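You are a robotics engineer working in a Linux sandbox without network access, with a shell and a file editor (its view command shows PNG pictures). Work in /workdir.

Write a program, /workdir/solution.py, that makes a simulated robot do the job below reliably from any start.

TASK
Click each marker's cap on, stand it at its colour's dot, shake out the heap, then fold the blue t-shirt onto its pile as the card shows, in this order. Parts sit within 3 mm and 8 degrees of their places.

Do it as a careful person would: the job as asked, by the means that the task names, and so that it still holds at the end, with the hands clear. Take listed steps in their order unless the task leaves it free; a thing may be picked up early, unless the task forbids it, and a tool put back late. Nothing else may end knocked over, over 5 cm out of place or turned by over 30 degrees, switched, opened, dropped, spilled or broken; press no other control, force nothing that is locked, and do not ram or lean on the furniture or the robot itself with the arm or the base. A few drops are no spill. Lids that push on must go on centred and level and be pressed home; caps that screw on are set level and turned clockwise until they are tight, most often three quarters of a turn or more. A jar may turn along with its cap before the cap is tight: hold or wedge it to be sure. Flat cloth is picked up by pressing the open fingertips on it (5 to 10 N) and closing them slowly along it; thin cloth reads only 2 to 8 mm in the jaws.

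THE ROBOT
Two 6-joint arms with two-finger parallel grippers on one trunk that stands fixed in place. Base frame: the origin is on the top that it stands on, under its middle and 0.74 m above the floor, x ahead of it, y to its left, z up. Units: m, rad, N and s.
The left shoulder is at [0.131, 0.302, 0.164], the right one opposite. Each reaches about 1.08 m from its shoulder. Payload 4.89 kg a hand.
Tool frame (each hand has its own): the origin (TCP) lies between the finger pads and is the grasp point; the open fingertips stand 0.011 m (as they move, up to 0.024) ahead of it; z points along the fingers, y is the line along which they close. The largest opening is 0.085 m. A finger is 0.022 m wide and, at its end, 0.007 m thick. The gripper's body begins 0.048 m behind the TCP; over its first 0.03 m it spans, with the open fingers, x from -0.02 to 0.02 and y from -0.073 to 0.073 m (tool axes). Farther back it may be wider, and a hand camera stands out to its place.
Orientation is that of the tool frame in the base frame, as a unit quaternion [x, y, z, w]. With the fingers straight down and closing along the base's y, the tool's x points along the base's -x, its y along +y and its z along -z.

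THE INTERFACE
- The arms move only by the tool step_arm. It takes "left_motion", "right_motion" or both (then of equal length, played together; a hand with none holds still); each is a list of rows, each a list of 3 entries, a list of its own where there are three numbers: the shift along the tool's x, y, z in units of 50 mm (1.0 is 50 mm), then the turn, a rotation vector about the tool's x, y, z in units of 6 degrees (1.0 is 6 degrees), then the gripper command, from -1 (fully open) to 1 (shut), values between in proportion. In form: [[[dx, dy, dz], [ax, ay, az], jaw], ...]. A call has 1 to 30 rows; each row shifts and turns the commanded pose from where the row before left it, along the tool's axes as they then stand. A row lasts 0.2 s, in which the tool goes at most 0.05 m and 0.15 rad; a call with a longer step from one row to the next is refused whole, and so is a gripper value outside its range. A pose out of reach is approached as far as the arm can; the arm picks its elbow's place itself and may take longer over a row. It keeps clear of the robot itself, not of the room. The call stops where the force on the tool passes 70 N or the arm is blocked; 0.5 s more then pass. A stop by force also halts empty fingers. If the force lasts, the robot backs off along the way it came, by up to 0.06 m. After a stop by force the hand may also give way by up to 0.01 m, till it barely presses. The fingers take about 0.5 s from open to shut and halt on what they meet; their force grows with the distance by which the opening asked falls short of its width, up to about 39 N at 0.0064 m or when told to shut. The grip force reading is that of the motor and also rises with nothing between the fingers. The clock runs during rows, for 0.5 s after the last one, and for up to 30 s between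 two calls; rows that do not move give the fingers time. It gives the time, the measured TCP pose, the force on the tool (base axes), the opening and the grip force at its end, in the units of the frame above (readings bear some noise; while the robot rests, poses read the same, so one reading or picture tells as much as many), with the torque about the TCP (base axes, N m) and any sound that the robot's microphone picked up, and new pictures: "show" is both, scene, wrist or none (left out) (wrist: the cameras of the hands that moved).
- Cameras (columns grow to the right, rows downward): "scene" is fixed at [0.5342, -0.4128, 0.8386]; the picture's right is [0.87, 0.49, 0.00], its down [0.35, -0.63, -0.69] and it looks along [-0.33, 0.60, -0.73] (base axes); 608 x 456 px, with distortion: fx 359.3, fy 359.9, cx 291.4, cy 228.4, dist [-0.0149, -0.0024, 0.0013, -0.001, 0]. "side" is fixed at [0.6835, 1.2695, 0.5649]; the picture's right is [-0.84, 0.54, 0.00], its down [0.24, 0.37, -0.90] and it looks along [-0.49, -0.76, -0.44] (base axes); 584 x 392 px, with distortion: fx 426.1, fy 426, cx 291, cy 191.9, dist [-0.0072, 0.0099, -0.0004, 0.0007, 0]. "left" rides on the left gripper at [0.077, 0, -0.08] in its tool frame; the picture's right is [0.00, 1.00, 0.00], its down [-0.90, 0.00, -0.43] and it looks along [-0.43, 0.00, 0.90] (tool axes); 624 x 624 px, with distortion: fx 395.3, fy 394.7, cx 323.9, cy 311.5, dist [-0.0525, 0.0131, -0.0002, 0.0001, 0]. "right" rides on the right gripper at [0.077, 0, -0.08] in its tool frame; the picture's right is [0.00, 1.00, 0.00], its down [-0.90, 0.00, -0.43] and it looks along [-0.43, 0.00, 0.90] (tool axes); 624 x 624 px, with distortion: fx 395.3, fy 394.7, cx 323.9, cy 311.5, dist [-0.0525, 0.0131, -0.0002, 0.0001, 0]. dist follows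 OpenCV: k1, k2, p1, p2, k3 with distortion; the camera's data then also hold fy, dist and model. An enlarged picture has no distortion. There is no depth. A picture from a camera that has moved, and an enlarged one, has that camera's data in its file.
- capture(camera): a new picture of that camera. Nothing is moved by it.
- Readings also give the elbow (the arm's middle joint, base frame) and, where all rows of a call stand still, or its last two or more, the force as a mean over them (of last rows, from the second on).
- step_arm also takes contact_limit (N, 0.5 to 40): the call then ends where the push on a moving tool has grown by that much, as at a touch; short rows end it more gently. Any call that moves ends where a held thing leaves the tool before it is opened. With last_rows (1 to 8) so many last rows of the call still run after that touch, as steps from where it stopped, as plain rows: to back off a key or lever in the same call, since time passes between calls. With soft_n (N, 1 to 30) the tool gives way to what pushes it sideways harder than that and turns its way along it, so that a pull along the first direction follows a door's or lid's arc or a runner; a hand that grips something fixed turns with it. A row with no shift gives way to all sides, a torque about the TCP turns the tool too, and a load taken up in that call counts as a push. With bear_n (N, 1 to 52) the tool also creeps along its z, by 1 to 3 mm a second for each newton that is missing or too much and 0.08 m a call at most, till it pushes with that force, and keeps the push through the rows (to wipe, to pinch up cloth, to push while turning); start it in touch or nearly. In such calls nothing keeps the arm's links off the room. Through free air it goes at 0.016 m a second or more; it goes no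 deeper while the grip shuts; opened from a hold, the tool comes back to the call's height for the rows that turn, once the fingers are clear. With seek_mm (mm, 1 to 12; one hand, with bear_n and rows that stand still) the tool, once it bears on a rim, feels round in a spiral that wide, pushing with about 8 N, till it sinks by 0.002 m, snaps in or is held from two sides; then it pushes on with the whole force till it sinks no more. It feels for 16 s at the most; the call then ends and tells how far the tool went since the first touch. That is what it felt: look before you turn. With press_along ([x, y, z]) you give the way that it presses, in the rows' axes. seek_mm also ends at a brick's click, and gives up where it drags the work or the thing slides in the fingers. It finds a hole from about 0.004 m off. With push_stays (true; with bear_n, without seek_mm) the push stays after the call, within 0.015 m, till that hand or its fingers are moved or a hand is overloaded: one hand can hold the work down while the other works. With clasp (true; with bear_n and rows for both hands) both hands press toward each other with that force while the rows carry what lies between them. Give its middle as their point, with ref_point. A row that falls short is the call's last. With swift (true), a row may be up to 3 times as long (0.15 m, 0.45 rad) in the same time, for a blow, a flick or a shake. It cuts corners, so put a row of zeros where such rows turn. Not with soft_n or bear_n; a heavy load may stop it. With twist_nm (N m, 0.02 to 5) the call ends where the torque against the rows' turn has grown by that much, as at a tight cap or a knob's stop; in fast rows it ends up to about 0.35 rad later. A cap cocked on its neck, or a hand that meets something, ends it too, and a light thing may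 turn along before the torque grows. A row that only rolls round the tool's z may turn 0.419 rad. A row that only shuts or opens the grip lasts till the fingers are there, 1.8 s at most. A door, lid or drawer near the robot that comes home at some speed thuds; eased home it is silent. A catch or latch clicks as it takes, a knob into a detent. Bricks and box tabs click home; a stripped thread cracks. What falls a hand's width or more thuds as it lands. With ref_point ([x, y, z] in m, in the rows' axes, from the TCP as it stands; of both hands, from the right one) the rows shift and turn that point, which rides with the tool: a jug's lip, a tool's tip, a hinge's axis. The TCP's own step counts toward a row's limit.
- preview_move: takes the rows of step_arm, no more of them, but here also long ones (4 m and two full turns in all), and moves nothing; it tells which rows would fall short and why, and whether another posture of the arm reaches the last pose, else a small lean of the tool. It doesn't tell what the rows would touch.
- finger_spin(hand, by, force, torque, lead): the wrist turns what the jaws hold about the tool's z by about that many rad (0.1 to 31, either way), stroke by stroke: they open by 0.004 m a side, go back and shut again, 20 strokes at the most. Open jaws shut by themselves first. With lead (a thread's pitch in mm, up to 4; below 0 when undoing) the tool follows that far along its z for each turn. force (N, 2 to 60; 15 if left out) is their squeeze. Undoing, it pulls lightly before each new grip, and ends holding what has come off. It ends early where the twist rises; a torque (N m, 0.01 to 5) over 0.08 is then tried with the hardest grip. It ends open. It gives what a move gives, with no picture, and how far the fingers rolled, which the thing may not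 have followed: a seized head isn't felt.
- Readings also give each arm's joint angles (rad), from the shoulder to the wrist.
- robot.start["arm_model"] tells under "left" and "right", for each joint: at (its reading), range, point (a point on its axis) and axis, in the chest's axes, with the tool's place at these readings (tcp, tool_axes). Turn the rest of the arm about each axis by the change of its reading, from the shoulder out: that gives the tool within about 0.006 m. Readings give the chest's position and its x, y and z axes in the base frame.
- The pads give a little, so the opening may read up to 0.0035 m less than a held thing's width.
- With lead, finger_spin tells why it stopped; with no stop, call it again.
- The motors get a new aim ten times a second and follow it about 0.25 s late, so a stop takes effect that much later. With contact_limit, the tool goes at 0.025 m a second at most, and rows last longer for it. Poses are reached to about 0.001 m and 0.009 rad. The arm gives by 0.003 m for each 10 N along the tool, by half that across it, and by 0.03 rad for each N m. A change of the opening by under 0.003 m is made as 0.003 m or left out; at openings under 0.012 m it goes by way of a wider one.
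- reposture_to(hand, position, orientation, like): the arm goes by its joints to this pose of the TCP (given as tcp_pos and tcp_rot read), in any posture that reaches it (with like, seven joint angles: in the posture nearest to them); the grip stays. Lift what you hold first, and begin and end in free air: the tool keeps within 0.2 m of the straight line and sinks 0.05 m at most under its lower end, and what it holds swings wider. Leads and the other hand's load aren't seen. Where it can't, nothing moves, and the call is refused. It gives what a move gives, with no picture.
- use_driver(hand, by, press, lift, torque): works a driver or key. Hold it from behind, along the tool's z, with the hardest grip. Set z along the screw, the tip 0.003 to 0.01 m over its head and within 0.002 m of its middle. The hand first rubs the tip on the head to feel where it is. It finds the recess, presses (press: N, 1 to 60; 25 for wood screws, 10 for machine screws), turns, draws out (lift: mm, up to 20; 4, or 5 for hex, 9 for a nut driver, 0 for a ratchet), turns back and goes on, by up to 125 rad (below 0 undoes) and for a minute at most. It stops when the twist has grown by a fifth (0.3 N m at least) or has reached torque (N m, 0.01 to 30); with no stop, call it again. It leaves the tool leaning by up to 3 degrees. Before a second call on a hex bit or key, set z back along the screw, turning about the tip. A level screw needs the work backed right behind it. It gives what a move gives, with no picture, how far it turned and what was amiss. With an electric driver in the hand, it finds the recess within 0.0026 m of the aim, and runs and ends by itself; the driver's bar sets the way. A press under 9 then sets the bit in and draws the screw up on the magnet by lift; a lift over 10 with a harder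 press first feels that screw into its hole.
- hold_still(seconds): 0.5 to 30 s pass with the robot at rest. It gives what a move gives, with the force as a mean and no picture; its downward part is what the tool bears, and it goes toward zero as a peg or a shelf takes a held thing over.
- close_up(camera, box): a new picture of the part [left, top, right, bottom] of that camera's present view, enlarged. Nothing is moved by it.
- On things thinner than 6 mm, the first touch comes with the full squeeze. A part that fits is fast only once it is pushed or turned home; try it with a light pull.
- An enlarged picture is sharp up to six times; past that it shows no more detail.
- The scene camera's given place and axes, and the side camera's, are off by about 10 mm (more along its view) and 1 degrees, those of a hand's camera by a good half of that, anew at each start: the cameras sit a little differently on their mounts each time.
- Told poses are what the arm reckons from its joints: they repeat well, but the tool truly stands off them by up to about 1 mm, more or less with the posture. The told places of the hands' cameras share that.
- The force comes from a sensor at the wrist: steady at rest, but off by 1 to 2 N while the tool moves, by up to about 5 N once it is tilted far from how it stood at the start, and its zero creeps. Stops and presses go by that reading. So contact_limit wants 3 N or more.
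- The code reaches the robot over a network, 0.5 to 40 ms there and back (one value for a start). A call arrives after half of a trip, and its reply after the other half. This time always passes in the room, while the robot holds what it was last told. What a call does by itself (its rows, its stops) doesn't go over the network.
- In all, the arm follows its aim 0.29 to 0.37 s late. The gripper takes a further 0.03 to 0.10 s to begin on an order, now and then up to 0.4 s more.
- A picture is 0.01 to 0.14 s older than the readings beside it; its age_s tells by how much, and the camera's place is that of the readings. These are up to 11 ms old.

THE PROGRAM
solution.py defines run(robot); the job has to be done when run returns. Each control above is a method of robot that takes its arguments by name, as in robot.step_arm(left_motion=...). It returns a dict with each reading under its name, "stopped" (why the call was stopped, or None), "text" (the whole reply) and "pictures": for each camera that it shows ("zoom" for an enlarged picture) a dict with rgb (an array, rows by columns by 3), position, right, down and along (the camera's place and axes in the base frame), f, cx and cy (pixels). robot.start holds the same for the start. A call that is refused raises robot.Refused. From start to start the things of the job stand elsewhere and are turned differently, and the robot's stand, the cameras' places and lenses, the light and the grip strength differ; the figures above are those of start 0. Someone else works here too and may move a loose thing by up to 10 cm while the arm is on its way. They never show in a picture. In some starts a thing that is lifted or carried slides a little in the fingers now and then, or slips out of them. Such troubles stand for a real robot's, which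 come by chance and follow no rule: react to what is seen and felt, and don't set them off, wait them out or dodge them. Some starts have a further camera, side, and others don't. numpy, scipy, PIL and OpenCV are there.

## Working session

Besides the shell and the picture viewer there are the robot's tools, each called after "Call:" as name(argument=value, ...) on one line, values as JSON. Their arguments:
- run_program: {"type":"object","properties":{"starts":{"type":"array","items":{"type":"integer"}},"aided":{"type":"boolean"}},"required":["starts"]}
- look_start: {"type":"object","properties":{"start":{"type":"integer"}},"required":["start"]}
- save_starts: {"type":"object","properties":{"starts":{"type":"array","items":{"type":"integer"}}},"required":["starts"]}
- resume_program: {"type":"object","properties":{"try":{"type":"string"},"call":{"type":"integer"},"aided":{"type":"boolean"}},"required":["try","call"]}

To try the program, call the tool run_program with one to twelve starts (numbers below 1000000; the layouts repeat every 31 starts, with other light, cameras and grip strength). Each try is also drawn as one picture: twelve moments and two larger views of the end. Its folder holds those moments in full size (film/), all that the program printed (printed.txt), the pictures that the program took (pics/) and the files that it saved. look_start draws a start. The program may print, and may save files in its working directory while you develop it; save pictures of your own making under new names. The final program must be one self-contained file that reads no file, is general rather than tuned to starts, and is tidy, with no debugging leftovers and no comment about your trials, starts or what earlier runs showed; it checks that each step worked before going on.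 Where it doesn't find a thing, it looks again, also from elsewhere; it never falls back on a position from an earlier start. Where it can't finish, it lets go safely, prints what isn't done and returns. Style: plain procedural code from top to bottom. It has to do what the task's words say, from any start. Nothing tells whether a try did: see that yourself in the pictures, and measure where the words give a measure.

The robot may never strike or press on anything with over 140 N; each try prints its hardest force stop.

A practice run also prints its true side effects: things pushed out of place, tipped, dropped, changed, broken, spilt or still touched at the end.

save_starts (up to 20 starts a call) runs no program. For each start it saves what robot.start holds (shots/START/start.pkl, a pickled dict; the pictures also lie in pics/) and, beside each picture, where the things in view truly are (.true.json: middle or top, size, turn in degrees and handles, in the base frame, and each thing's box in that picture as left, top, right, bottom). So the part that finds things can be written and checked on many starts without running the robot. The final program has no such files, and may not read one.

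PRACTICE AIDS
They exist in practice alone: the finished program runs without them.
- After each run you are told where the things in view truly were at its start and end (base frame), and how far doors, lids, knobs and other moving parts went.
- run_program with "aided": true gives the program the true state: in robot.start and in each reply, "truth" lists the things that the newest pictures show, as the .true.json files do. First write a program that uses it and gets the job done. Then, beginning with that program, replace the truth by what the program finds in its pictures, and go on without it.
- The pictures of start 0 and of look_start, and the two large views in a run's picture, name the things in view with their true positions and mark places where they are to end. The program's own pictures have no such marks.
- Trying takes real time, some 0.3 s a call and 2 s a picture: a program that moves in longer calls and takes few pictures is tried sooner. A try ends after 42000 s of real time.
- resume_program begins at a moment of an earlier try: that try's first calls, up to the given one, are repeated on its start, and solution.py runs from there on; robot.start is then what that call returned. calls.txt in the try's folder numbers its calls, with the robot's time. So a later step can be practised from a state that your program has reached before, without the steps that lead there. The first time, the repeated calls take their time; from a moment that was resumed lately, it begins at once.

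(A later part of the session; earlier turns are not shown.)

```bash
cd /workdir && wc -l src/*.py && cat src/markers.py
```

```text
    19 src/b1.py
    30 src/b2.py
   155 src/base.py
    64 src/c1.py
   110 src/cam.py
   184 src/cloth.py
   149 src/cloth_v1.py
   123 src/cloth_v2.py
   146 src/cloth_v3.py
   148 src/cloth_v4.py
   156 src/cloth_v5.py
   156 src/cloth_v6.py
   166 src/cloth_v7.py
   166 src/cloth_v8.py
   183 src/dbg.py
    33 src/e1.py
    24 src/e2.py
    51 src/e3.py
    37 src/e4.py
    31 src/e5.py
    45 src/e6.py
    89 src/e7.py
    51 src/e8.py
    64 src/e9.py
    71 src/f1.py
    34 src/f2.py
    34 src/f3.py
   151 src/fold.py
   159 src/fold_v1.py
    88 src/g1.py
    91 src/g2.py
    55 src/g3.py
    14 src/g4.py
    52 src/g5.py
    84 src/g6.py
    65 src/g7.py
   117 src/h1.py
   182 src/kin.py
    67 src/kin_old.py
   125 src/kin_v1.py
   166 src/kin_v2.py
    13 src/m1.py
    35 src/main.py
   484 src/markers.py
   296 src/markers_v1.py
   460 src/markers_v2.py
    20 src/q1.py
   102 src/rods.py
    96 src/rods_v1.py
    96 src/rods_v2.py
   142 src/see.py
   138 src/see_v1.py
   139 src/see_v2.py
   435 src/shirt.py
   284 src/shirt_v1.py
   302 src/shirt_v2.py
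   328 src/shirt_v3.py
   396 src/shirt_v4.py
   405 src/shirt_v5.py
    20 src/x1.py
    18 src/x2.py
    52 src/x3.py
    48 src/x4.py
   134 src/x5.py
    17 src/y1.py
    17 src/y2.py
    39 src/y3.py
    92 src/z1.py
    52 src/z2.py
    35 src/z3.py
  8630 total


DOTS = vec(0.1475, 0.108, BLOCK_TOP)
PARK = {"left": (vec(0.34, 0.72, 0.32), tool(180, 0)), "right": (vec(0.50, -0.30, 0.30), tool(180, 0))}
ASIDE = (vec(-0.1, 0.9, 0.3), tool(250, 0), OPEN)
SLOPES = [tool(heading, tilt)[:, 2] for tilt in (0, 15, 30, 45, 57) for heading in range(0, 360, 20 if tilt else 360)]


def lookout(hand, target, distance, headings, other=None, tilts=(8, 18, 28, 40, 55, 70)):
    """The steepest pose with room from which the hand's camera sees the target."""
    for tilt, heading in itertools.product(tilts, headings):
        p, R = aim(target, tool(heading, tilt), distance)
        if room(hand, p, R, other) > 0.015:
            return p, R, OPEN
    raise Stuck("there is no room to look")


def add_view(views, target, distance, heading, tilt):
    """Adds the right hand's view of the target from about this heading and tilt."""
    travel("right", *lookout("right", target, distance, heading + np.array([0, -20, 20, -40]), None, (tilt, tilt + 15)), high=0.12)
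    views.append(snap("right"))


def park(hand):
    travel(hand, *PARK[hand], high=0.12)


def step_aside(hand):
    places = {"left": (vec(0.36, 0.58, 0.09), tool(150, 0)), "right": (vec(0.40, -0.30, 0.09) + S["shift"], tool(180, 35))}
    travel(hand, *places[hand], high=0.085)


def grip(hand, width):
    go({hand: (*pose(hand), width)})


def place_room(middle):
    """Sets where the board and the table are, from the middle of the dots."""
    S["shift"] = at(middle - DOTS, 0)
    S["table"] = np.array([[-0.33, -0.63], [0.52, 0.80]]) + S["shift"][:2]


def set_up_cameras():
    """Finds the marker block and measures, from its dots, how both hand cameras sit."""
    park("left")
    for place in [(0.42, -0.03, 0.40), (0.36, 0.10, 0.34), (0.40, -0.12, 0.34)]:
        travel("right", vec(*place), tool(180, 24))
        views = [snap("right")]
        dots = find_dots(views[0])
        if len(dots) == len(COLOURS):
            break
    else:
        raise Stuck("the marker block's dots aren't found")
    middle = on_level(views[0], list(dots.values()), BLOCK_TOP).mean(0)
    place_room(middle)
    for hand, turn, start in (("right", 1, 180), ("left", -1, 155)):
        for heading, tilt, distance, across in [(0, 12, 0.30, 0), (0, 45, 0.22, 0), (-55, 30, 0.21, 0.15), (5, 28, 0.24, -0.3)]:
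            p, R = aim(middle, tool(start + turn * heading, tilt), distance, across, 0.1)
            if room(hand, p, R) > 0.005:
                travel(hand, p, R)
                views.append(snap(hand))
        park(hand)
    if fit_mounts(views) > 1.5:
        raise Stuck("the views of the dots don't agree")
    place_room(dots_middle())


def dots_middle():
    return np.mean(list(S["dots"].values()), axis=0)


def along_block():
    ordered = sorted(S["dots"].values(), key=lambda p: p[1])
    return unit(at(ordered[-1] - ordered[0], 0))


def hole_of(colour):
    return at(S["dots"][colour] + 0.0283 * np.cross(Z, along_block()), BLOCK_TOP)


def find_block():
    """Measures anew where the dots are, from two near views that agree."""
    target, found = dots_middle(), []
    for heading, tilt, distance in [(180, 12, 0.30), (180, 45, 0.22), (150, 30, 0.22), (180, 30, 0.38), (200, 35, 0.24), (170, 25, 0.24)]:
        views = []
        dots = find_dots(views[0]) if attempt(add_view, views, target, distance, heading, tilt) else {}
        if len(dots) == len(COLOURS):
            found.append(on_level(views[0], [dots[c] for c in COLOURS], BLOCK_TOP))
            target = found[-1].mean(0)
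        if len(found) > 1 and np.abs(found[-1] - found[-2]).max() < 0.003:
            print("block", (np.mean(found[-2:], axis=0) - list(S["dots"].values()))[[0, 3], :2].ravel() * 1000, np.abs(found[-1] - found[-2]).max())  #D
            S["dots"] = dict(zip(COLOURS, np.mean(found[-2:], axis=0)))
            S["block moved"] = at(dots_middle() - DOTS - S["shift"], 0)
            return carry_standing()
    raise Stuck("the marker block's dots aren't found")


def slide_block(moved):
    """Slides the block by its near end till it stands so far from where it was at first."""
    for _ in range(3):
        if np.linalg.norm(moved - S["block moved"]) < 0.006:
            return
        along = along_block()
        R = tool(math.atan2(along[1], along[0]) / DEG + 180, -35)
        p = dots_middle() - 0.072 * along + 0.0205 * np.cross(Z, along) - 0.024 * Z - 0.008 * R[:, 2]
        travel("right", p - 0.06 * R[:, 2], R, OPEN, high=0.10)
        if not go(right=(p, R), step=0.01, contact_limit=5)["stopped"]:
            grip("right", 0.064)
            go(right=(p + moved - S["block moved"], R), step=0.005, contact_limit=12)
            say("slid")  #D
            grip("right", OPEN)
        go(right=(pose("right")[0] - 0.07 * R[:, 2], R))
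        S["dots"] = {c: spot + at(pose("right")[0] + 0.07 * R[:, 2] - p, 0) for c, spot in S["dots"].items()}
        carry_standing()
        find_block()
    raise Stuck("the marker block doesn't slide")


def standing_rod(colour):
    return {"colour": colour, "kind": "standing", "length": LENGTHS["capped"], "centre": at(hole_of(colour), 0.088), "axis": Z}


def carry_standing():
    S["rods"].update({(colour, kind): standing_rod(colour) for colour, kind in S["rods"] if kind == "standing"})


def clear_the_shoulder():
    """Slides the block away if the left shoulder would sweep through markers that stand in it."""
    x, y, _ = max(map(hole_of, COLOURS), key=lambda p: p[1]) - ARM_BASE * [1, -1, 1]
    slide_block(S["block moved"] - max(0, y + math.sqrt(max(0.252 ** 2 - x ** 2, 0))) * vec(-0.1, 1, 0))


def known(colour):
    kinds = {kind for c, kind in S["rods"] if c == colour}
    return bool(kinds & {"capped", "standing"}) or kinds == {"cap", "marker"}


def survey():
    """Looks over the board, then farther and from more sides, till every marker and cap is found."""
    ways = [(0.33, -0.10, 0.36, 180, 22), (0.15, -0.12, 0.33, 180, 10), (0.30, -0.12, 0.30, 215, 38), (0.15, -0.12, 0.30, 140, 35),
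            (0.05, -0.04, 0.30, 140, 12), (0.05, -0.04, 0.34, 200, 30), (0.05, -0.17, 0.30, 190, 30), (0.05, -0.02, 0.30, 100, 25),
            (0.30, -0.28, 0.35, 200, 15), (0.30, -0.28, 0.35, 150, 40), (0.35, 0.15, 0.35, 140, 15), (0.35, 0.15, 0.35, 190, 40),
            (0.20, 0.08, 0.33, 90, 8), (0.12, 0.18, 0.38, 130, 20), (-0.12, -0.12, 0.42, 170, 35), (-0.12, 0.0, 0.42, 130, 30)]
    views, standing = [], {key: rod for key, rod in S["rods"].items() if rod["kind"] == "standing"}
    park("left")
    for k, (x, y, *way) in enumerate(ways):
        attempt(add_view, views, vec(x, y, 0.02) + S["shift"], *(way + S["dice"].normal(size=3) * [0.01, 6, 3]))
        if k >= 3 and k % 2:
            S["rods"] = standing | find_rods(views, [c for c in COLOURS if (c, "standing") not in standing])
            if all(map(known, COLOURS)):
                break
    keep("survey", views)  #D
    print("survey", len(views), *[f"\n   {key} {r['centre']} {r['axis']} {r.get('miss', 0):.4f} {r.get('level')}" for key, r in S["rods"].items()])  #D


def hover_over(p, R):
    return p - 0.045 * R[..., 2] + 0.03 * Z, R


def grasps(rod, hand, spots, slopes, slant=0.85, lengthwise=False):
    """Ways to take the rod at these spots along it, with the fingers along each slope, the best first: (place, axes, opening)."""
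    found, size = [], rod["length"] if lengthwise else 0.0185
    for z, spot, side in itertools.product([z for z in slopes if abs(z @ rod["axis"]) < slant], spots, (1, -1)):
        across = unit(np.cross(z, rod["axis"]))
        R = frame(z - (z @ rod["axis"]) * rod["axis"], side * rod["axis"]) if lengthwise else frame(z, side * across)
        point, sine = rod["centre"] + spot * (across if lengthwise else rod["axis"]), abs(R[:, 2] @ rod["axis"])
        p = point - 0.017 * R[:, 2]
        free = room(hand, *stacked([(p, R), (p + 0.015 * Z, R), hover_over(p, R)])).min()
        for depth, gap in itertools.product((0.0078, 0.0068, 0.004, 0.002)[:2 + 2 * lengthwise] if free > 0.006 else (), (0.008, 0.003)):
            p = point - (tip_ahead(size) - 0.0036 - (depth - 0.0036 - 0.0074 * sine) / math.sqrt(1 - sine ** 2)) * R[:, 2]
            if min(clutter(*hand_balls(p, R, w), but=[(rod["colour"], rod["kind"])]) for w in (size, size + 2 * gap)) > 0.001:
                merit = min(free, 0.03) / 3 + depth + 0.7 * gap - 0.008 * R[2, 2] - (0.3 + 0.4 * lengthwise) * abs(spot - spots[0])
                found.append((merit + 0.002 * S["failures"] * S["dice"].random(), p, R, size + 2 * gap))
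                break
    return [way[1:] for way in sorted(found, key=lambda way: -way[0])]


def in_tool(rod, p, R):
    """The rod as it sits between the fingers of a tool at this pose."""
    return dict(rod, centre=R.T @ (rod["centre"] - p) * [1, 0, 1], axis=R.T @ rod["axis"])


def holding(held, centre, axis, roll=0.0):
    """The tool pose that gives the held rod this middle and axis, with the fingers rolled by so much from their steepest."""
    mine = frame(held["axis"], Z if abs(held["axis"][2]) < 0.99 else X)
    R = spin(axis, roll * DEG) @ frame(axis, -Z if abs(axis[2]) < 0.99 else X) @ mine.T
    return centre - R @ held["centre"], R


def check_hold(*hands):
    if any(opening(hand) < 0.01 for hand in hands):
        raise Stuck("a cap or marker isn't in the fingers")


def pick(hand, rod, p, R, width):
    """Looks at the rod once more from just above, takes it and lifts it."""
    travel(hand, *hover_over(p, R), max(width, 0.04), high=0.10)
    views = [snap(hand)]
    seen = refit(views[0], rod) or (rod if "miss" in rod and S["failures"] % 2 else None)
    if seen is None:
        keep("lost", views)  #D
        raise Stuck("a cap or marker is no longer where it was")
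    turn = spin(Z, math.atan2(np.cross(rod["axis"], seen["axis"])[2], rod["axis"] @ seen["axis"]))
    p, R = seen["centre"] + turn @ (p - rod["centre"]), turn @ R
    print("pick", hand, rod["colour"], rod["kind"], "moved", seen["centre"] - rod["centre"], "z", R[:, 2], "x", R[:, 0], width, S["last"]["time"])  #D
    go({hand: (p - 0.03 * R[:, 2], R, width), "rows": 3})
    if go({hand: (p, R), "step": 0.005}, contact_limit=5)["stopped"] and np.linalg.norm(pose(hand)[0] - p) > 0.003:
        go({hand: hover_over(p, R)})
        raise Stuck("the fingers met something on their way down")
    grip(hand, 0.0)
    p, R = pose(hand)
    S["held"][hand] = in_tool(seen, p, R) | {"from": seen["centre"]}
    del S["rods"][rod["colour"], rod["kind"]]
    go({hand: (p + 0.015 * Z, R), "step": 0.008}, {hand: hover_over(p, R)})
    say("lifted")  #D
    check_hold(hand)


def lay_down(hand):
    """Puts the held rod down flat where there is room: a marker in the row of markers, a cap between that and the robot."""
    held, best = S["held"][hand], (-np.inf,)
    if held["kind"] == "cap":
        spots = itertools.product((0.15, 0.19, 0.23), (-0.16, -0.13, -0.10, -0.07), range(0, 360, 45))
    else:
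        spots = itertools.product(np.arange(0.23, 0.46, 0.0275), [held["length"] / 2 - 0.19], [90])
    for x, y, angle in spots:
        rod = {key: held[key] for key in ("colour", "kind", "length")} | {"centre": vec(x, y, 0.0192) + S["shift"], "axis": flat(angle * DEG), "level": True}
        p, R = holding(held, rod["centre"], rod["axis"])
        centres = np.linspace(ends(rod)[0], ends(rod)[1] + 0.03 * rod["axis"] * (rod["kind"] == "marker"), 8)
        if min(clutter(centres + 0.004 * Z, np.full(8, 0.0095)), clutter(*hand_balls(p + 0.003 * Z, R, opening(hand) + 0.012))) > 0:
            wide = min([np.linalg.norm(r["centre"] - centres, axis=1).min() for r in S["rods"].values()] + [0.055])
            free = min(room(hand, p, R), room(hand, at(hover_over(p, R)[0], 0.11), R))
            merit = wide + min(free, 0.03) + min(np.linalg.norm((rod["centre"] - ARM_BASE)[:2]), 0.31) / 2 - 0.05 * abs(x + S["shift"][0] - held["from"][0])
            if free > 0.008:
                best = max(best, (merit + 0.005 * S["failures"] * S["dice"].random(), p, R, rod), key=lambda b: b[0])
    if len(best) == 1:
        raise Stuck("there is no room to put a thing down")
    _, p, R, rod = best
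    travel(hand, p + 0.025 * Z, R, high=0.085)
    go({hand: (p - 0.002 * Z, R), "step": 0.004}, contact_limit=3)
    print("laid", rod["centre"], rod["axis"], pose(hand)[0] - p)  #D
    grip(hand, opening(hand) + 0.014)
    del S["held"][hand]
    S["rods"][rod["colour"], rod["kind"]] = dict(rod, centre=at(rod["centre"], 0.018))
    go({hand: (pose(hand)[0] - 0.03 * R[:, 2], R)}, {hand: (at(hover_over(p, R)[0], 0.11), R)})
    step_aside(hand)


def drag_out(rod):
    """Presses on a rod that the fingers can't get around, and draws it lengthwise to where there is more room."""
    key, best = (rod["colour"], rod["kind"]), (0.008,)
    for way, heading, tilt in itertools.product((1, -1), range(0, 360, 15), range(-50, 51, 10)):
        R, along = tool(heading, tilt), way * unit(at(rod["axis"], 0))
        p = fingers_at(rod["centre"] - 0.008 * along + RADIUS * Z, R)
        poses = stacked([hover_over(p, R), (p, R), (p + 0.035 * along, R), (p + 0.07 * along, R), hover_over(p + 0.07 * along, R)])
        ahead = [clutter(rod["centre"][None] + far * along + 0.02 * Z, np.zeros(1), but=[key]) for far in rod["length"] / 2 + np.linspace(0.01, 0.07, 7)]
        free = min(room("right", *poses).min(), clutter(*hand_balls(*poses, 0.0), but=[key]).min() + 0.008, 0.025)
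        best = max(best, (free + (free > 0.008) * (np.mean(ahead) - 0.0001 * abs(tilt * R[:, 1] @ along) + 0.003 * S["dice"].random()), p, R, along), key=lambda b: b[0])
    if len(best) == 1:
        raise Stuck(f"the {rod['colour']} {rod['kind']} can't be reached")
    _, p, R, along = best
    print("drag", key, best[0], R[:, 2], R[:, 1], along)  #D
    travel("right", *hover_over(p, R), 0.0, high=0.10)
    go(right=(p + 0.012 * Z, R))
    go(right=(p + 0.001 * Z, R), step=0.004)
    go({"right": pose("right"), "rows": 3}, {"right": (pose("right")[0] + 0.07 * along, R), "step": 0.004}, bear_n=4)
    say("dragged")  #D
    go({"right": (pose("right")[0] + 0.008 * Z, R), "step": 0.003}, {"right": hover_over(*pose("right"))})
    del S["rods"][key]


def move_into_the_open(rod):
    """Puts a rod that lies awkwardly where it is easier to take."""
    for hand, lengthwise in itertools.product(("right", "left"), (False, True)):
        if not lengthwise:
            ways = grasps(rod, hand, (0, 0.007, -0.007, 0.014, -0.014), SLOPES)
        elif rod["kind"] == "cap" and rod["axis"][2] == 0:
            slopes = [spin(rod["axis"], tilt * DEG) @ -Z for tilt in range(-50, 51, 5)]
            ways = grasps(rod, hand, np.array([0, 5, -5, 8, -8, 11, -11, 13, -13]) / 1000, slopes, lengthwise=True)
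        if ways:
            pick(hand, rod, *ways[0])
            return lay_down(hand)
    drag_out(rod)


def meeting(cap, marker):
    """How the left hand brings the marker and the right one the cap together: the room that they have, the marker's way and the two poses."""
    joint, best = vec(0.34, -0.11, 0.085) + S["shift"], (-np.inf,)
    for heading, mine, theirs in itertools.product(range(150, 391, 30), (-45, -25, 0, 25, 45), (-45, -25, 0, 25, 45)):
        way = flat(heading * DEG)
        a, b = holding(marker, joint - 0.05 * way, way, mine), holding(cap, joint + 0.021 * way, -way, theirs)
        free = min(room("left", *a, b), room("right", *b, a), 0.04) - 0.0001 * (abs(mine) + abs(theirs))
        if free > best[0]:
            (c, r), (d, s) = hand_balls(*a, 0.03), hand_balls(*b, 0.04)
            free = min(free, apart(c, d, r[:, None] + s), 3 * clutter(c, r), 3 * clutter(d, s), 2 * room("left", *a),
                       *(room("right", b[0] + back, b[1], a) for back in (0.06 * way, -0.04 * b[1][:, 2])))
            best = max(best, (free, way, a, b), key=lambda m: m[0])
    print("meeting", best[0], best[1], best[2][1][:, 2], best[3][1][:, 2])  #D
    if best[0] < 0.002:
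        raise Stuck("the hands have no room to meet")
    return best[1:]


def mouth_side(cap):
    """1 if the held cap's axis points to its mouth, else -1: the end that faces the camera is either a plain disc or a ring."""
    v, (p, R) = snap("right"), pose("right")
    centre, axis = p + R @ cap["centre"], R @ cap["axis"]
    side = 1 if axis @ (v["place"] - centre) > 0 else -1
    keep("mouth", [dict(v, centre=centre, axis=side * axis)])  #D
    for beyond in np.linspace(0.017, 0.025, 9):
        end = centre + side * axis * beyond
        disc = sample(v, np.vstack([ring(end, axis, r) for r in (0.002, 0.004, 0.0055, 0.007)]))
        past = sample(v, ring(end + side * axis * 0.003, axis, RADIUS))
        if tinted(disc, cap["colour"]).mean() > 0.95 and tinted(past, cap["colour"]).mean() < 0.7 and np.log(disc.max(1) + 6).std() < 0.06:
            print("mouth away")  #D
            return -side
    print("mouth near")  #D
    return side


def feel_for_hole(way, push, wide):
    call("step_arm", right_motion=[[[0, 0, 0], [0, 0, 0], 1.0]] * 3, bear_n=push, seek_mm=wide, press_along=(pose("right")[1].T @ way).tolist())


def push_together():
    """Puts the held cap over the held marker's tip and pushes till it clicks. False if the tip meets the cap's closed end."""
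    way, a, (p, R) = meeting(S["held"]["right"], S["held"]["left"])

    def short():
        return (pose("right")[0] - p - pose("left")[0] + a[0]) @ way

    travel("left", *a, high=0.085)
    p = p + V.get("off", 0) * unit(np.cross(way, S["dice"].normal(size=3)))  #D
    travel("right", p + 0.048 * way, R, high=0.085)
    S["heard"], before = "", 1
    for limit in (30, 40, 50, 50):
        go(right=(pose("right")[0] - (short() + 0.004) * way, R), step=0.004, contact_limit=4)
        print("short by", round(short(), 4), force("right") @ way)  #D
        for step in np.linspace(0.002, 0.004, 10):
            if "snap" not in S["heard"] and abs(short()) < 0.009 and force("right") @ way < limit:
                go(right=(pose("right")[0] - step * way, R))
        check_hold(*HANDS)
        print("heard", S["heard"], round(force("right") @ way), round(short(), 4))  #D
        if "snap" in S["heard"]:
            return True
        if abs(short()) > max(before - 0.003, 0.009):
            break
        before = short()
        feel_for_hole(-way, 8, 3)
        print("felt", round(short(), 4), (pose("right")[0] - p - short() * way) * 1000, S["last"]["time"])  #D
    say("no click")  #D
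    go({"right": (pose("right")[0] + 0.02 * way, R), "step": 0.006}, {"right": (p + 0.06 * way, R), "step": 0.012})
    step_aside("right")
    return False


def cap_grasps(colour):
    cap = S["rods"][colour, "cap"]
    return grasps(cap, "right", (0, 0.006, -0.006), SLOPES, 0.4) * cap["level"]


def click_cap(colour):
    """Takes the cap in the right hand and the marker in the left, clicks them together and lays the marker back."""
    step_aside("right")
    for_cap, cap, marker = cap_grasps(colour), S["rods"].pop((colour, "cap")), S["rods"][colour, "marker"]
    for_marker = grasps(marker, "left", (-0.018,), SLOPES[:19], 0.3) * marker["level"]
    S["rods"][colour, "cap"] = cap
    for rod, ways in [(cap, for_cap), (marker, for_marker)]:
        if not ways:
            return move_into_the_open(rod)
    pick("right", cap, *for_cap[0])
    S["held"]["right"]["axis"] *= mouth_side(S["held"]["right"])
    step_aside("right")
    pick("left", marker, *for_marker[0])
    if not push_together():
        S["held"]["right"]["axis"] *= -1
        if not push_together():
            raise Stuck(f"the {colour} cap doesn't click on")
    held = S["held"]["left"]
    S["held"] = {"left": dict(held, kind="capped", length=LENGTHS["capped"], centre=held["centre"] + 0.021 * held["axis"])}
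    grip("right", 0.035)
    p, R = pose("right")
    go(right=(p - 0.04 * R[:, 2], R))
    step_aside("right")
    lay_down("left")


def stands(colour):
    """Whether a picture shows the marker, with its cap, upright in its hole."""
    for heading, tilt in [(180, 50), (160, 60), (200, 45)]:
        views = []
        if attempt(add_view, views, at(hole_of(colour), 0.10), 0.26, heading, tilt):
            share = tinted(sample(views[0], hole_of(colour) + np.linspace(0.005, 0.105, 40)[:, None] * Z), colour).mean()
            print("stands", colour, share, *[(t["centre"], t.get("tilt")) for t in views[0].get("truth") or [] if t["name"] in (colour + " marker", "marker block")], hole_of(colour))  #D
            if share > 0.75:
                return True
    return False


def stand(colour):
    """Takes the capped marker aslant, turns it upright and lowers it into the hole at its dot."""
    travel("left", *ASIDE, high=0.12)
    clear_the_shoulder()
    rod, hole, front, best = S["rods"][colour, "capped"], hole_of(colour), np.cross(along_block(), Z), (0.005,)
    slopes = [unit(-Z - math.tan(tilt * DEG) * rod["axis"]) for tilt in (10, 20, 30)]
    for rank, way in enumerate(grasps(rod, "right", (0.015, 0.0), slopes) * rod["level"]):
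        for roll in range(0, 360, 15):
            q, Q = holding(in_tool(rod, *way[:2]), standing_rod(colour)["centre"], Z, roll)
            poses = stacked([(q, Q), (q + 0.06 * Z, Q), (q + 0.07 * Z + 0.13 * front, Q), (q + 0.05 * front, Q)])
            free = min(room("right", *poses).min(), 3 * clutter(*hand_balls(*poses, 0.028)).min(), 0.03)
            best = max(best, (free - 0.02 * (1 + unit(at(Q[:, 2], 0)) @ front) - 0.0003 * rank, way, roll), key=lambda b: b[0])
    if len(best) == 1:
        return move_into_the_open(rod)
    print("stand", colour, best[0], best[2])  #D
    pick("right", rod, *best[1])
    p, R = holding(S["held"]["right"], hole + rod["length"] / 2 * Z, Z, best[2])
    travel("right", at(pose("right")[0], 0.17), pose("right")[1])
    travel("right", p + 0.04 * Z + 0.13 * front, R)
    v = snap("right")
    keep("carry", [v])  #D
    moves = [np.linalg.norm(on_level(v, pixel, BLOCK_TOP) - S["dots"][c]) for c, pixel in find_dots(v).items()]
    print("dots", np.array(moves))  #D
    if moves and np.median(moves) > 0.0045 + 0.001 * S["failures"]:
        raise Stuck("the marker block has been moved")
    go({"right": (p + 0.025 * Z, R)}, {"right": (p + 0.012 * Z, R), "step": 0.01})
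    for limit, wide in [(4, 0), (7, 0), (5, 3), (5, 6)]:
        if wide:
            feel_for_hole(-Z, 5, wide)
        go(right=(at(pose("right")[0], p[2] - 0.045), R), step=0.004, contact_limit=limit)
        check_hold("right")
        print("sunk", p - pose("right")[0], force("right"))  #D
        if pose("right")[0][2] < p[2] - 0.024:
            break
    else:
        go({"right": (at(pose("right")[0], p[2] + 0.04), R), "step": 0.01}, {"right": (p + 0.04 * Z + 0.13 * front, R)})
        raise Stuck(f"the {colour} marker doesn't go into its hole")
    grip("right", 0.028)
    del S["held"]["right"]
    q = pose("right")[0] - 0.04 * unit(at(R[:, 2], 0))
    go({"right": (q, R), "step": 0.015}, {"right": (at(q + 0.05 * front, 0.17), R)})
    S["rods"][colour, "standing"] = standing_rod(colour)
    if wide:
        find_block()
    if not stands(colour):
        del S["rods"][colour, "standing"]
        raise Stuck(f"the {colour} marker doesn't stand in its hole")


def put_rods_down():
    """Lays down whatever the hands still hold, and forgets where the loose things were."""
    for hand in ("right", "left"):
        if hand not in S["held"] or opening(hand) < 0.01:
            S["held"].pop(hand, None)
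            attempt(grip, hand, max(0.035, opening(hand)))
        attempt(step_aside, hand)
    for hand in list(S["held"]):
        if not any(attempt(lay_down, hand) or hand not in S["held"] for _ in range(3)):
            raise Stuck("a cap or marker can't be put down")
    survey()
    find_block()


def loose_markers():
    return [colour for colour in COLOURS if (colour, "standing") not in S["rods"]]


def place_markers():
    """Caps all markers, then stands them up. A colour with which that fails waits till the others have had their turn."""
    failures = dict.fromkeys(COLOURS, 0)
    for _ in range(60):
        if not all(known(c) or failures[c] > 8 for c in COLOURS):
            survey()
        failures = {c: count + 3 * (not known(c)) for c, count in failures.items()}
        loose = [c for c in loose_markers() if failures[c] < 9]
        if not loose:
            return
        bare = [c for c in loose if (c, "capped") not in S["rods"]]
        order = sorted(filter(known, bare), key=lambda c: (not cap_grasps(c), -S["rods"][c, "cap"]["centre"][0])) if bare else sorted(loose, key=lambda c: -S["dots"][c][1])
        if order:
            colour = min(order, key=lambda c: failures[c] // 3)
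            S["failures"] = failures[colour]
            if not attempt(click_cap if bare else stand, colour):
                attempt(put_rods_down)
            failures[colour] = (failures[colour] + 1) * ((colour, "capped" if bare else "standing") not in S["rods"])
```

```bash
cd /workdir && cat src/base.py src/kin.py src/main.py
```

```text
import itertools
import math
import numpy as np
import cv2
from scipy import ndimage
from scipy.optimize import least_squares
from scipy.spatial.transform import Rotation as Rot

HANDS = ("left", "right")
X, Y, Z = np.eye(3)
DEG = math.pi / 180
OTHER = {"left": "right", "right": "left"}
OPEN = 0.085
ARM_BASE = np.array([0.06, -0.42, 0.164])
CAMERA = np.array([0.077, 0.0, -0.08])
COLOURS = ("red", "yellow", "green", "purple")
BLOCK_TOP = 0.049
S = {}


class Stuck(Exception):
    pass


def attempt(step, *facts):
    """Does a step that may fail, and tells whether it went through."""
    try:
        step(*facts)
    except Stuck as trouble:
        print(f"Setback: {trouble}.")
        failed(trouble)  #D
        return False
    return True


def unit(v):
    v = np.asarray(v, float)
    return v / max(np.linalg.norm(v), 1e-12)


def vec(x, y, z):
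    return np.array([x, y, z], float)


def at(p, z):
    return vec(p[0], p[1], z)


def flat(angle):
    return vec(math.cos(angle), math.sin(angle), 0)


def spin(axis, angle):
    return cv2.Rodrigues(unit(axis) * angle)[0]


def frame(z, y):
    z = unit(z)
    y = np.asarray(y, float)
    y = unit(y - z * (y @ z))
    return np.column_stack([np.cross(y, z), y, z])


def tool(heading=0.0, tilt=0.0):
    """Fingers leaning from straight down toward the heading (degrees); the camera rides on the heading's side."""
    return spin(Z, heading * DEG) @ spin(Y, -tilt * DEG) @ frame(-Z, -Y)


def begin(robot):
    S.update(robot=robot, last=robot.start, heard="", rods={}, held={}, failures=0, dice=np.random.default_rng(0), shift=np.zeros(3), jaw={h: -1.0 for h in HANDS}, mount={h: np.zeros(6) for h in HANDS},
             table=np.array([[-0.28, -0.53], [0.52, 0.95]]))
    S["block moved"], S["pile moved"] = np.zeros((2, 3))


def call(name, **kw):
    try:
        reply = getattr(S["robot"], name)(**kw)
    except S["robot"].Refused as refusal:
        raise Stuck(f"a call was refused: {refusal}")
    if "left_tcp_pos" in reply:
        S["last"], S["heard"] = reply, reply.get("heard") or S["heard"]
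    return reply


def pose(hand):
    r = S["last"]
    return np.array(r[hand + "_tcp_pos"], float), Rot.from_quat(r[hand + "_tcp_rot"]).as_matrix()


def opening(hand):
    return S["last"][hand + "_gripper_width"]


def force(hand):
    return np.array(S["last"][hand + "_contact_force"], float)


def jaw_of(width):
    return float(np.clip(1 - 2 * width / OPEN, -1, 1))


def tip_ahead(width):
    return float(np.interp(width, [0, 0.02, 0.04, 0.06, OPEN], [0.0235, 0.024, 0.022, 0.018, 0.010]))


def line(a, b, n):
    (p, R), (q, Q) = a[:2], b[:2]
    w = Rot.from_matrix(R.T @ Q).as_rotvec()
    return [(p + (q - p) * k / n, R @ Rot.from_rotvec(w * k / n).as_matrix(), *b[2:]) for k in range(1, n + 1)]


def rows_between(a, b, step, turn):
    return int(max(1, math.ceil(np.linalg.norm(b[0] - a[0]) / step), math.ceil(Rot.from_matrix(a[1].T @ b[1]).magnitude() / turn)))


def play(paths, **kw):
    count = max(len(p) for p in paths.values())
    rows = {}
    for hand, path in paths.items():
        path = list(path) + [path[-1]] * (count - len(path))
        p, R = pose(hand)
        rows[hand] = []
        for q, Q, *width in path:
            if width:
                S["jaw"][hand] = jaw_of(width[0])
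            rows[hand].append([(R.T @ (q - p) / 0.05).tolist(), (Rot.from_matrix(R.T @ Q).as_rotvec() / (6 * DEG)).tolist(), S["jaw"][hand]])
            p, R = q, Q
    for i in range(0, count, 30):
        reply = call("step_arm", **{h + "_motion": r[i:i + 30] for h, r in rows.items()}, **kw)
        if reply["stopped"] and "contact_limit" in kw:
            return reply
        if reply["stopped"]:
            raise Stuck("a move was stopped: " + reply["stopped"])
    if "out of reach" in reply["text"] and any(np.linalg.norm(pose(h)[0] - path[-1][0]) > 0.012 for h, path in paths.items()):
        raise Stuck("an arm fell short of its goal")
    return reply


def through(stops, step=0.048, turn=0.145):
    """Rows for both hands through a list of stops; each stop maps hands to (place, axes[, opening])."""
    hands = [h for h in HANDS if any(h in s for s in stops)]
    now = {h: pose(h) for h in hands}
    paths = {h: [] for h in hands}
    for stop in stops:
        goal = {h: (np.array(stop[h][0], float), *stop[h][1:]) if h in stop else now[h][:2] for h in hands}
        n = max(rows_between(now[h], goal[h], stop.get("step", step), turn) for h in hands)
        for h in hands:
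            paths[h] += line(now[h], goal[h], max(n, stop.get("rows", 1)))
        now = goal
    return paths


def go(*stops, step=0.048, turn=0.145, **kw):
    goal = {h: kw.pop(h) for h in HANDS if h in kw}
    return play(through(list(stops) or [goal], step, turn), **kw)


FIXED = np.array([[[0.085, -0.217, 0], [0.485, 0.213, 0.009]], [[0.083, -0.217, 0], [0.487, -0.206, 0.021]], [[0.083, 0.202, 0], [0.487, 0.213, 0.021]],
                  [[0.093, 0.023, 0], [0.161, 0.193, BLOCK_TOP]], [[0.22, -0.032, 0], [0.475, 0.19, 0.052]]])
# For each part of an arm, from the shoulder to the fingers: its count of spheres, their radius, and the radius that the robot itself keeps clear.
LINKS = np.array([(3, 0.074, 0.093), (8, 0.06, 0.072), (2, 0.064, 0.089), (10, 0.048, 0.05), (4, 0.046, 0.053), (2, 0.046, 0.053), (6, 0.044, 0.043),
                  (2, 0.028, 0.022), (2, 0.018, 0.018), (1, 0.012, 0.03)])
ARM_RADII, GUARD_RADII = np.repeat(LINKS[:, 1:], LINKS[:, 0].astype(int), axis=0).T
OWN_GUARDS = GUARD_RADII[:, None] + GUARD_RADII
GUARDS = OWN_GUARDS + 0.005
GUARDS[:29, [34, -1]] += 0.028
GUARDS = np.maximum(GUARDS, GUARDS.T)
OWN_GUARDS[26] += 0.009


def dot(a, b):
    return (a * b).sum(-1, keepdims=True)


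def arm(hand, p, R):
    """The arm's posture for tool poses: its last joint's angle, its margin to the joint limits, and the middles of spheres that cover it."""
    mirror = vec(1, 1 if hand == "right" else -1, 1)
    x, y, z, p = R[..., 0] * mirror, R[..., 1] * mirror, R[..., 2] * mirror, p * mirror
    wrist = p - 0.242 * z
    to_x, to_y = dot(wrist - ARM_BASE, X), dot(wrist - ARM_BASE, Y)
    swing = np.arctan2(to_y, to_x) - np.arcsin(np.minimum(1.0, 0.134 / np.hypot(to_x, to_y)))
    out, side = np.cos(swing) * X + np.sin(swing) * Y, np.cos(swing) * Y - np.sin(swing) * X
    link = np.cross(z, side)
    link = link / np.sqrt(dot(link, link) + 1e-12)
    knuckle = wrist - 0.1 * link
    far, high = dot(knuckle - ARM_BASE, out), dot(knuckle - ARM_BASE, Z)
    bend = np.arccos(np.clip((far ** 2 + high ** 2 - 0.425 ** 2 - 0.392 ** 2) / (2 * 0.425 * 0.392), -1, 1))
    lift = np.arctan2(far, high) - np.arctan2(0.392 * np.sin(bend), 0.425 + 0.392 * np.cos(bend))
    pitch = lift + bend + np.arctan2(dot(link, Z), dot(link, out))
    roll = np.arctan2(dot(x, np.cross(link, z)), -dot(x, link))
    margins = [bend - 0.3, 2.8 - bend, lift + 1.6, pitch + 1.1, 4.7 - pitch, np.arccos(np.minimum(np.abs(dot(z, side)), 1)) - 0.3, 3.0 - np.abs(roll),
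               swing + 2.85, np.hypot(to_x, to_y) - 0.15]
    upper = np.sin(lift) * out + np.cos(lift) * Z
    elbow = ARM_BASE + 0.425 * upper
    links = [(ARM_BASE + 0.065 * side, ARM_BASE + 0.143 * side), (ARM_BASE - 0.035 * upper + 0.149 * side, elbow + 0.01 * upper + 0.1 * side),
             (elbow - 0.01 * upper + 0.08 * side, elbow - 0.028 * upper + 0.16 * side), (elbow + 0.005 * side, knuckle - 0.13 * side), (knuckle - 0.135 * side, knuckle - 0.01 * side),
             (knuckle + 0.025 * link, knuckle + 0.068 * link), (wrist - 0.025 * z, wrist + 0.16 * z), (p + 0.04 * x - 0.10 * z, p + 0.08 * x - 0.095 * z),
             (p - 0.055 * y - 0.052 * z, p + 0.055 * y - 0.052 * z), (p, p)]
    middles = np.concatenate([np.linspace(a, b, int(n), axis=-2) for (a, b), n in zip(links, LINKS[:, 0])], axis=-2) * mirror
    return roll[..., 0] * mirror[1], np.min(margins, axis=0)[..., 0], middles


def hand_balls(p, R, width):
    """Spheres that cover the fingers, the gripper's body and its camera."""
    tip, half = tip_ahead(width), width / 2
    finger = [(x * (0.011 - r), half + r, tip - back, r) for back, r in [(0.0036, 0.0036), (0.011, 0.004), (0.02, 0.006), (0.032, 0.008)] for x in (-1, 0, 1)]
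    finger += [(0, half + 0.016, tip - 0.05, 0.014), (0, 0.04 + 0.3 * half, -0.055, 0.02), (0, 0.02, -0.07, 0.022)]
    balls = np.array(finger + [(x, -y, z, r) for x, y, z, r in finger] + [(0, 0, -0.11, 0.044), (0, 0, -0.16, 0.044), (0.08, 0, -0.09, 0.028), (0.05, 0, -0.10, 0.025)])
    return p[..., None, :] + balls[:, :3] @ np.swapaxes(R, -1, -2), balls[:, 3]


def boxes():
    placed = FIXED + S["shift"]
    placed[3] += S["block moved"]
    placed[4] += S["pile moved"]
    return placed


def clutter(centres, radii, but=(), tall=False):
    """How far these spheres keep from the table and from what is on it, or only from the tall things."""
    x, y, z = np.moveaxis(centres, -1, 0)
    outside = np.maximum(boxes()[:, 0] - centres[..., None, :], centres[..., None, :] - boxes()[:, 1])
    far = [(np.linalg.norm(np.maximum(outside, 0), axis=-1) + np.minimum(outside.max(-1), 0)).min(-1)]
    if not tall:
        far += [z + 0.04 * (y > S["table"][1, 1] + radii), np.hypot(x, y) - np.where(z < 0.14, 0.056, 0.03), np.hypot(x - ARM_BASE[0], np.abs(y) + ARM_BASE[1]) - 0.08]
    for key, rod in S["rods"].items():
        if key not in but and (rod["kind"] == "standing" or not tall):
            reach = rod["length"] / 2 - 0.005
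            along = np.clip(dot(centres - rod["centre"], rod["axis"]), -reach, reach + 0.03 * (rod["kind"] == "marker"))
            far.append(np.linalg.norm(centres - rod["centre"] - along * rod["axis"], axis=-1) - 0.01)
    return (np.min(far, axis=0) - radii).min(-1)


def apart(c, d, guards=GUARDS):
    """The gap between two sets of spheres; by default, those of the two arms."""
    squares = dot(c, c) + np.swapaxes(dot(d, d), -1, -2) - 2 * c @ np.swapaxes(d, -1, -2)
    return (np.sqrt(np.maximum(squares, 0)) - guards).min((-1, -2))


def gaps(margin, c):
    """How far an arm keeps from its limits, the walls, the table, the things on it, itself and the robot's fixed parts."""
    (x, y, z), r, (low, high) = np.moveaxis(c[..., :-1, :], -1, 0), ARM_RADII[:-1], S["table"]
    bases = np.hypot(np.hypot(x - ARM_BASE[0], np.abs(y) + ARM_BASE[1]), np.maximum(z - 0.18, 0)) - r - 0.072 - 0.034 * (np.arange(len(r)) == 34)
    around = np.min([x - low[0], y - low[1], z + 0.04 * (y > high[1] + r), np.hypot(x, y) - np.where(z - r / 2 < 0.12, 0.055, 0.028)], axis=0) - r
    itself = apart(c[..., 26:, :], c[..., :11, :], OWN_GUARDS[26:, :11])
    return np.min([margin / 2, around.min(-1), bases[..., 20:].min(-1), clutter(c[..., :-1, :], r, tall=True), itself], axis=0)


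def room(hand, p, R, other=None):
    _, margin, c = arm(hand, p, R)
    return np.minimum(gaps(margin, c), apart(c, arm(OTHER[hand], *(other or pose(OTHER[hand]))[:2])[2]))


def stacked(poses):
    return np.array([q[0] for q in poses]), np.array([q[1] for q in poses])


def sweep(hand, a, b, n):
    """n poses from a to b on a straight line; the tool rolls the way round that its last joint allows."""
    (p, R), (q, Q) = a[:2], b[:2]
    first, last = arm(hand, p, R)[0], arm(hand, q, Q)[0]
    lean = np.cross(R[:, 2], Q[:, 2])
    angle = math.atan2(np.linalg.norm(lean), R[:, 2] @ Q[:, 2])
    parts = np.arange(1, n + 1) / n
    poses = [(p + (q - p) * t, spin(lean, angle * t) @ R) for t in parts]
    rolls = first + (last - first) * parts - arm(hand, *stacked(poses))[0]
    return [(place, axes @ spin(Z, roll), *b[2:]) for (place, axes), roll in zip(poses, rolls)]


def route(hand, now, stops):
    """Rows from a pose through the stops, short enough for the tool's speed."""
    path = []
    for stop in stops:
        n = rows_between(now, stop, 0.048, 0.14)
        while True:
            leg = sweep(hand, now, stop, n)
            if all(rows_between(a, b, 0.049, 0.148) == 1 for a, b in zip([now] + leg, leg)) or n > 90:
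                break
            n += max(1, n // 4)
        path, now = path + leg, stop
    return path


def leeway(hand, poses, other):
    """For each pose, the room that the arm has and how far the hand keeps from the things on the table."""
    p, R = stacked(poses)
    return np.minimum(room(hand, p, R, other), clutter(*hand_balls(p, R, max(opening(hand), *poses[-1][2:], 0))))


def free_way(hand, start, goal, other, high):
    """Rows through free air between two poses: straight if there is room, else by ever wider detours. None if there is no way."""
    enough = min(0.015, max(leeway(hand, [start, goal], other).min(), 0) - 0.003)
    best, dice, (halfway, axes) = (enough - 0.008, None), np.random.default_rng(0), sweep(hand, start, goal[:2], 2)[0]
    for wide in [0, *np.linspace(0.04, 0.45, 150)]:
        level, back = high + dice.uniform(0, wide / 2), dice.choice([0, min(wide, 0.1)])
        first, last = ([(at(p - back * R[:, 2], level), R, *width)] * bool(p[2] < level - 0.002) for p, R, *width in (start[:2], goal))
        place = halfway + wide * unit(dice.normal(size=3))
        middle = [(at(place, max(place[2], level)), spin(dice.normal(size=3), dice.uniform(0, 1.5 * wide)) @ axes)] * bool(wide)
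        if wide and leeway(hand, middle, other)[0] < enough:
            continue
        path = route(hand, start, first + middle + last + [goal])
        best = max(best, (leeway(hand, path, other).min(), path), key=lambda b: b[0])
        if best[0] >= enough:
            break
    return best[1]


def travel(hand, p, R, *width, high=0.0):
    path = free_way(hand, pose(hand), (np.array(p, float), R, *width), pose(OTHER[hand]), high)
    if path is None:
        raise Stuck(f"the {hand} arm finds no free way")
    return play({hand: path})


def rest():
    return vec(0.42, -0.06, 0.28) + S["shift"], tool(130, 10)


def approach(goals):
    """The hands through free air to their poses: together if there is room, else one after the other."""
    paths = {h: route(h, pose(h), [g]) for h, g in goals.items()}
    if len(paths) == 2:
        count = max(len(p) for p in paths.values())
        paths = {h: p + p[-1:] * (count - len(p)) for h, p in paths.items()}
        if min(leeway(h, paths[h], stacked(paths[OTHER[h]])).min() for h in HANDS) > 0.01:
            return play(paths)
    moves = sorted(goals.items(), key=lambda move: -min(room(move[0], *move[1][:2]), 0.03))
    for order in [moves, moves[::-1], [("right", rest())] + sorted(moves, key=lambda move: move[0])][:len(moves) * 2 - 1]:
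        now, paths = {h: pose(h) for h in HANDS}, []
        for hand, goal in order:
            paths.append(room(hand, *goal[:2], now[OTHER[hand]]) > 0 and free_way(hand, now[hand], goal, now[OTHER[hand]], 0.08))
            now[hand] = goal
            if not paths[-1]:
                break
        else:
            return [play({hand: path}) for (hand, _), path in zip(order, paths)]
    raise Stuck("the arms find no free way")


def put_block_back():
    """Slides the marker block to where it stood at first, and looks whether the markers still stand in it."""
    approach({"left": ASIDE, "right": (*rest(), OPEN)})
    find_block()
    slide_block(np.zeros(3))
    for colour in COLOURS:
        if (colour, "standing") in S["rods"] and not stands(colour):
            del S["rods"][colour, "standing"]


def let_go():
    attempt(put_shirt_down)
    attempt(release, 0.04, HANDS)
    attempt(approach, {"left": ASIDE, "right": (*PARK["right"], OPEN)})


def run(robot):
    begin(robot)
    prepare()  #D
    folded = False
    if attempt(set_up_cameras) or attempt(set_up_cameras):
        attempt(place_markers)
        folded = not loose_markers() and attempt(fold_shirt)
        attempt(put_block_back)
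        if folded and loose_markers():
            attempt(place_markers)
            attempt(put_block_back)
    for colour in loose_markers():
        print(f"Not done: the {colour} marker doesn't stand capped at its dot.")
    if not folded:
        print("Not done: the blue t-shirt isn't folded onto its pile.")
    let_go()
    print("RESULT", loose_markers(), folded, S["last"]["time"])  #D
```

```bash
cd /workdir && sed -n 1,95p runs/077_start77/log.txt | grep -v "truth " | cut -c1-200 | sed -n 1,30p; ls runs/077_start77 | head -80; sed -n 1,60p src/dbg.py
```

```text
[survey] t=41.1 wall=66 | l [0.34, 0.719, 0.32] F[-0.1, 0.2, 0.0] w0.0851 | r [0.267, -0.221, 0.159] F[0.7, 0.5, -1.4] w0.0851
survey 4 
   ('red', 'cap') [ 0.227 -0.108  0.018] [1.    0.016 0.   ] 0.0003 True 
   ('red', 'marker') [ 0.341 -0.136  0.017] [-0.006  1.     0.   ] 0.0005 True 
   ('yellow', 'marker') [ 0.451 -0.136  0.017] [-0.003  1.     0.   ] 0.0008 True 
   ('yellow', 'cap') [ 0.054 -0.104  0.009] [-0.839  0.545  0.   ] 0.0004 True 
   ('green', 'cap') [ 0.216 -0.193  0.018] [-0.996  0.086  0.   ] 0.0004 True 
   ('green', 'marker') [ 0.286 -0.137  0.017] [-0.  1.  0.] 0.0007 True 
   ('purple', 'marker') [ 0.396 -0.136  0.017] [-0.005  1.     0.   ] 0.0006 True 
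   ('purple', 'cap') [ 0.121 -0.237  0.009] [0.901 0.434 0.   ] 0.0007 True
pick right red cap moved [0. 0. 0.] z [ 0.243  0.089 -0.966] x [ 0.97  -0.006  0.244] 0.0345 56.9
[lifted] t=62.4 wall=97 | l [0.34, 0.719, 0.32] F[-0.1, 0.2, -0.1] w0.0851 | r [0.21, -0.114, 0.111] F[0.8, 0.6, 0.1] w0.0184
[mouth] t=62.4 wall=98 | l [0.34, 0.719, 0.32] F[-0.1, 0.2, -0.1] w0.0851 | r [0.21, -0.114, 0.111] F[0.8, 0.6, 0.1] w0.0184
mouth away
pick left red marker moved [0. 0. 0.] z [ 0.  0. -1.] x [-0.006  1.     0.   ] 0.0345 73.8
[lifted] t=80.4 wall=120 | l [0.34, -0.154, 0.109] F[-0.1, 0.3, -0.3] w0.0187 | r [0.4, -0.3, 0.09] F[-1.6, -0.4, -0.7] w0.0184
meeting 0.012894936864138597 [-0.5   -0.866  0.   ] [-0.612  0.354 -0.707] [ 0.475 -0.55  -0.687]
short by 0.0012 1.7098076211353328
   ## step_arm heard: snap 
heard snap 20 -0.0006
laid [ 0.34  -0.119  0.019] [0. 1. 0.] [ 0.    -0.    -0.001]
pick right yellow cap moved [0. 0. 0.] z [-0.243  0.089 -0.966] x [ 0.803 -0.54  -0.252] 0.0345 122.5
[lifted] t=128.5 wall=171 | l [0.358, 0.58, 0.091] F[0.0, -0.3, 0.2] w0.0320 | r [0.069, -0.109, 0.101] F[-0.3, 0.1, -0.5] w0.0187
[mouth] t=128.5 wall=171 | l [0.358, 0.58, 0.091] F[0.0, -0.3, 0.2] w0.0320 | r [0.069, -0.109, 0.101] F[-0.3, 0.1, -0.5] w0.0187
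mouth away
pick left yellow marker moved [0. 0. 0.] z [ 0.  0. -1.] x [-0.003  1.     0.   ] 0.0345 138.7
[lifted] t=144.3 wall=191 | l [0.451, -0.154, 0.11] F[0.0, 0.1, -0.3] w0.0187 | r [0.4, -0.3, 0.09] F[-1.6, -0.5, -0.9] w0.0184
meeting 0.02235880060450817 [0.866 0.5   0.   ] [ 0.351 -0.614 -0.707] [-0.559  0.468 -0.685]
short by 0.0371 0.7330127018922192
heard  1 0.0371
calls.txt
film
film.png
log.txt
pics
printed.txt
solution.py
v01_survey.pkl
v02_mouth.pkl
v03_mouth.pkl
v04_survey.pkl
v05_mouth.pkl
v06_survey.pkl
v07_mouth.pkl
v08_mouth.pkl
v09_survey.pkl
v10_survey.pkl
v11_survey.pkl
v12_survey.pkl
v13_survey.pkl
v14_survey.pkl
v15_survey.pkl
v16_carry.pkl
v17_survey.pkl
v18_survey.pkl
v19_survey.pkl
v20_survey.pkl
v21_survey.pkl
v22_survey.pkl
v23_survey.pkl
v24_survey.pkl
v25_carry.pkl
v26_survey.pkl
v27_survey.pkl

import time as _time, os as _os, re as _re, builtins as _b
_T0 = _time.time()
_m = _re.search(r"start(\d+)", _os.getcwd())
START = int(_m.group(1)) if _m else int(_os.environ.get("START", 0))
np.set_printoptions(precision=3, suppress=True, linewidth=200)
_LOG = open("log.txt", "w") if _m else None


def print(*a, **k):
    _b.print(*a, file=_LOG, flush=True)


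def say(tag=""):
    r = S["last"]
    print(f"[{tag}] t={r['time']} wall={_time.time() - _T0:.0f}", *[f"| {h[0]} {np.round(r[h + '_tcp_pos'], 3).tolist()} F{r[h + '_contact_force']} w{r[h + '_gripper_width']:.4f}" for h in HANDS])


def shot(*cams):
    out = None
    for c in cams:
        r = S["robot"].capture(camera=c)
        for t in r.get("truth") or []:
            if t["name"] == "blue t-shirt":
                out = t
    if out:
        print("   truth", out["own_corners"], out["neck"], out["lies_open"], out["top_z"])
    return out


_call = call


def call(name, **kw):
    r = _call(name, **kw)
    extra = [l for l in r["text"].splitlines() if not _re.match(r"(time|left_|right_|chest|stopped in row|left joints|right joints|head pan|stops so far)", l)]
    if extra and _LOG:
        print("   ##", name, " | ".join(extra)[:300], [np.round(np.r_[r[h + "_tcp_pos"], r[h + "_tcp_rot"]], 3).tolist() for h in HANDS] if "meet" in r["text"] else "")
    return r


import pickle as _pickle
_count = [0]
_snap = snap
TRUTH = [None]


def snap(hand, tag=""):
    r = S["robot"].capture(camera=hand)
    v = view(r["pictures"][hand], hand)
    t = [t for t in r.get("truth") or [] if t["name"] == "blue t-shirt"]
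    TRUTH[0] = t[0] if t else None
    v["truth"] = r.get("truth")
    if tag:
        _count[0] += 1
        if t:
            print("   truth", tag, t[0].get("own_corners"), t[0].get("neck"), t[0].get("lies_open"), t[0].get("top_z"))
        if _LOG:
            _pickle.dump(dict(v=v, truth=TRUTH[0], shift=S["shift"], poses={h: pose(h) for h in HANDS}, all=r.get("truth")), open(f"v{_count[0]:02d}_{tag}.pkl", "wb"))
    return v
```

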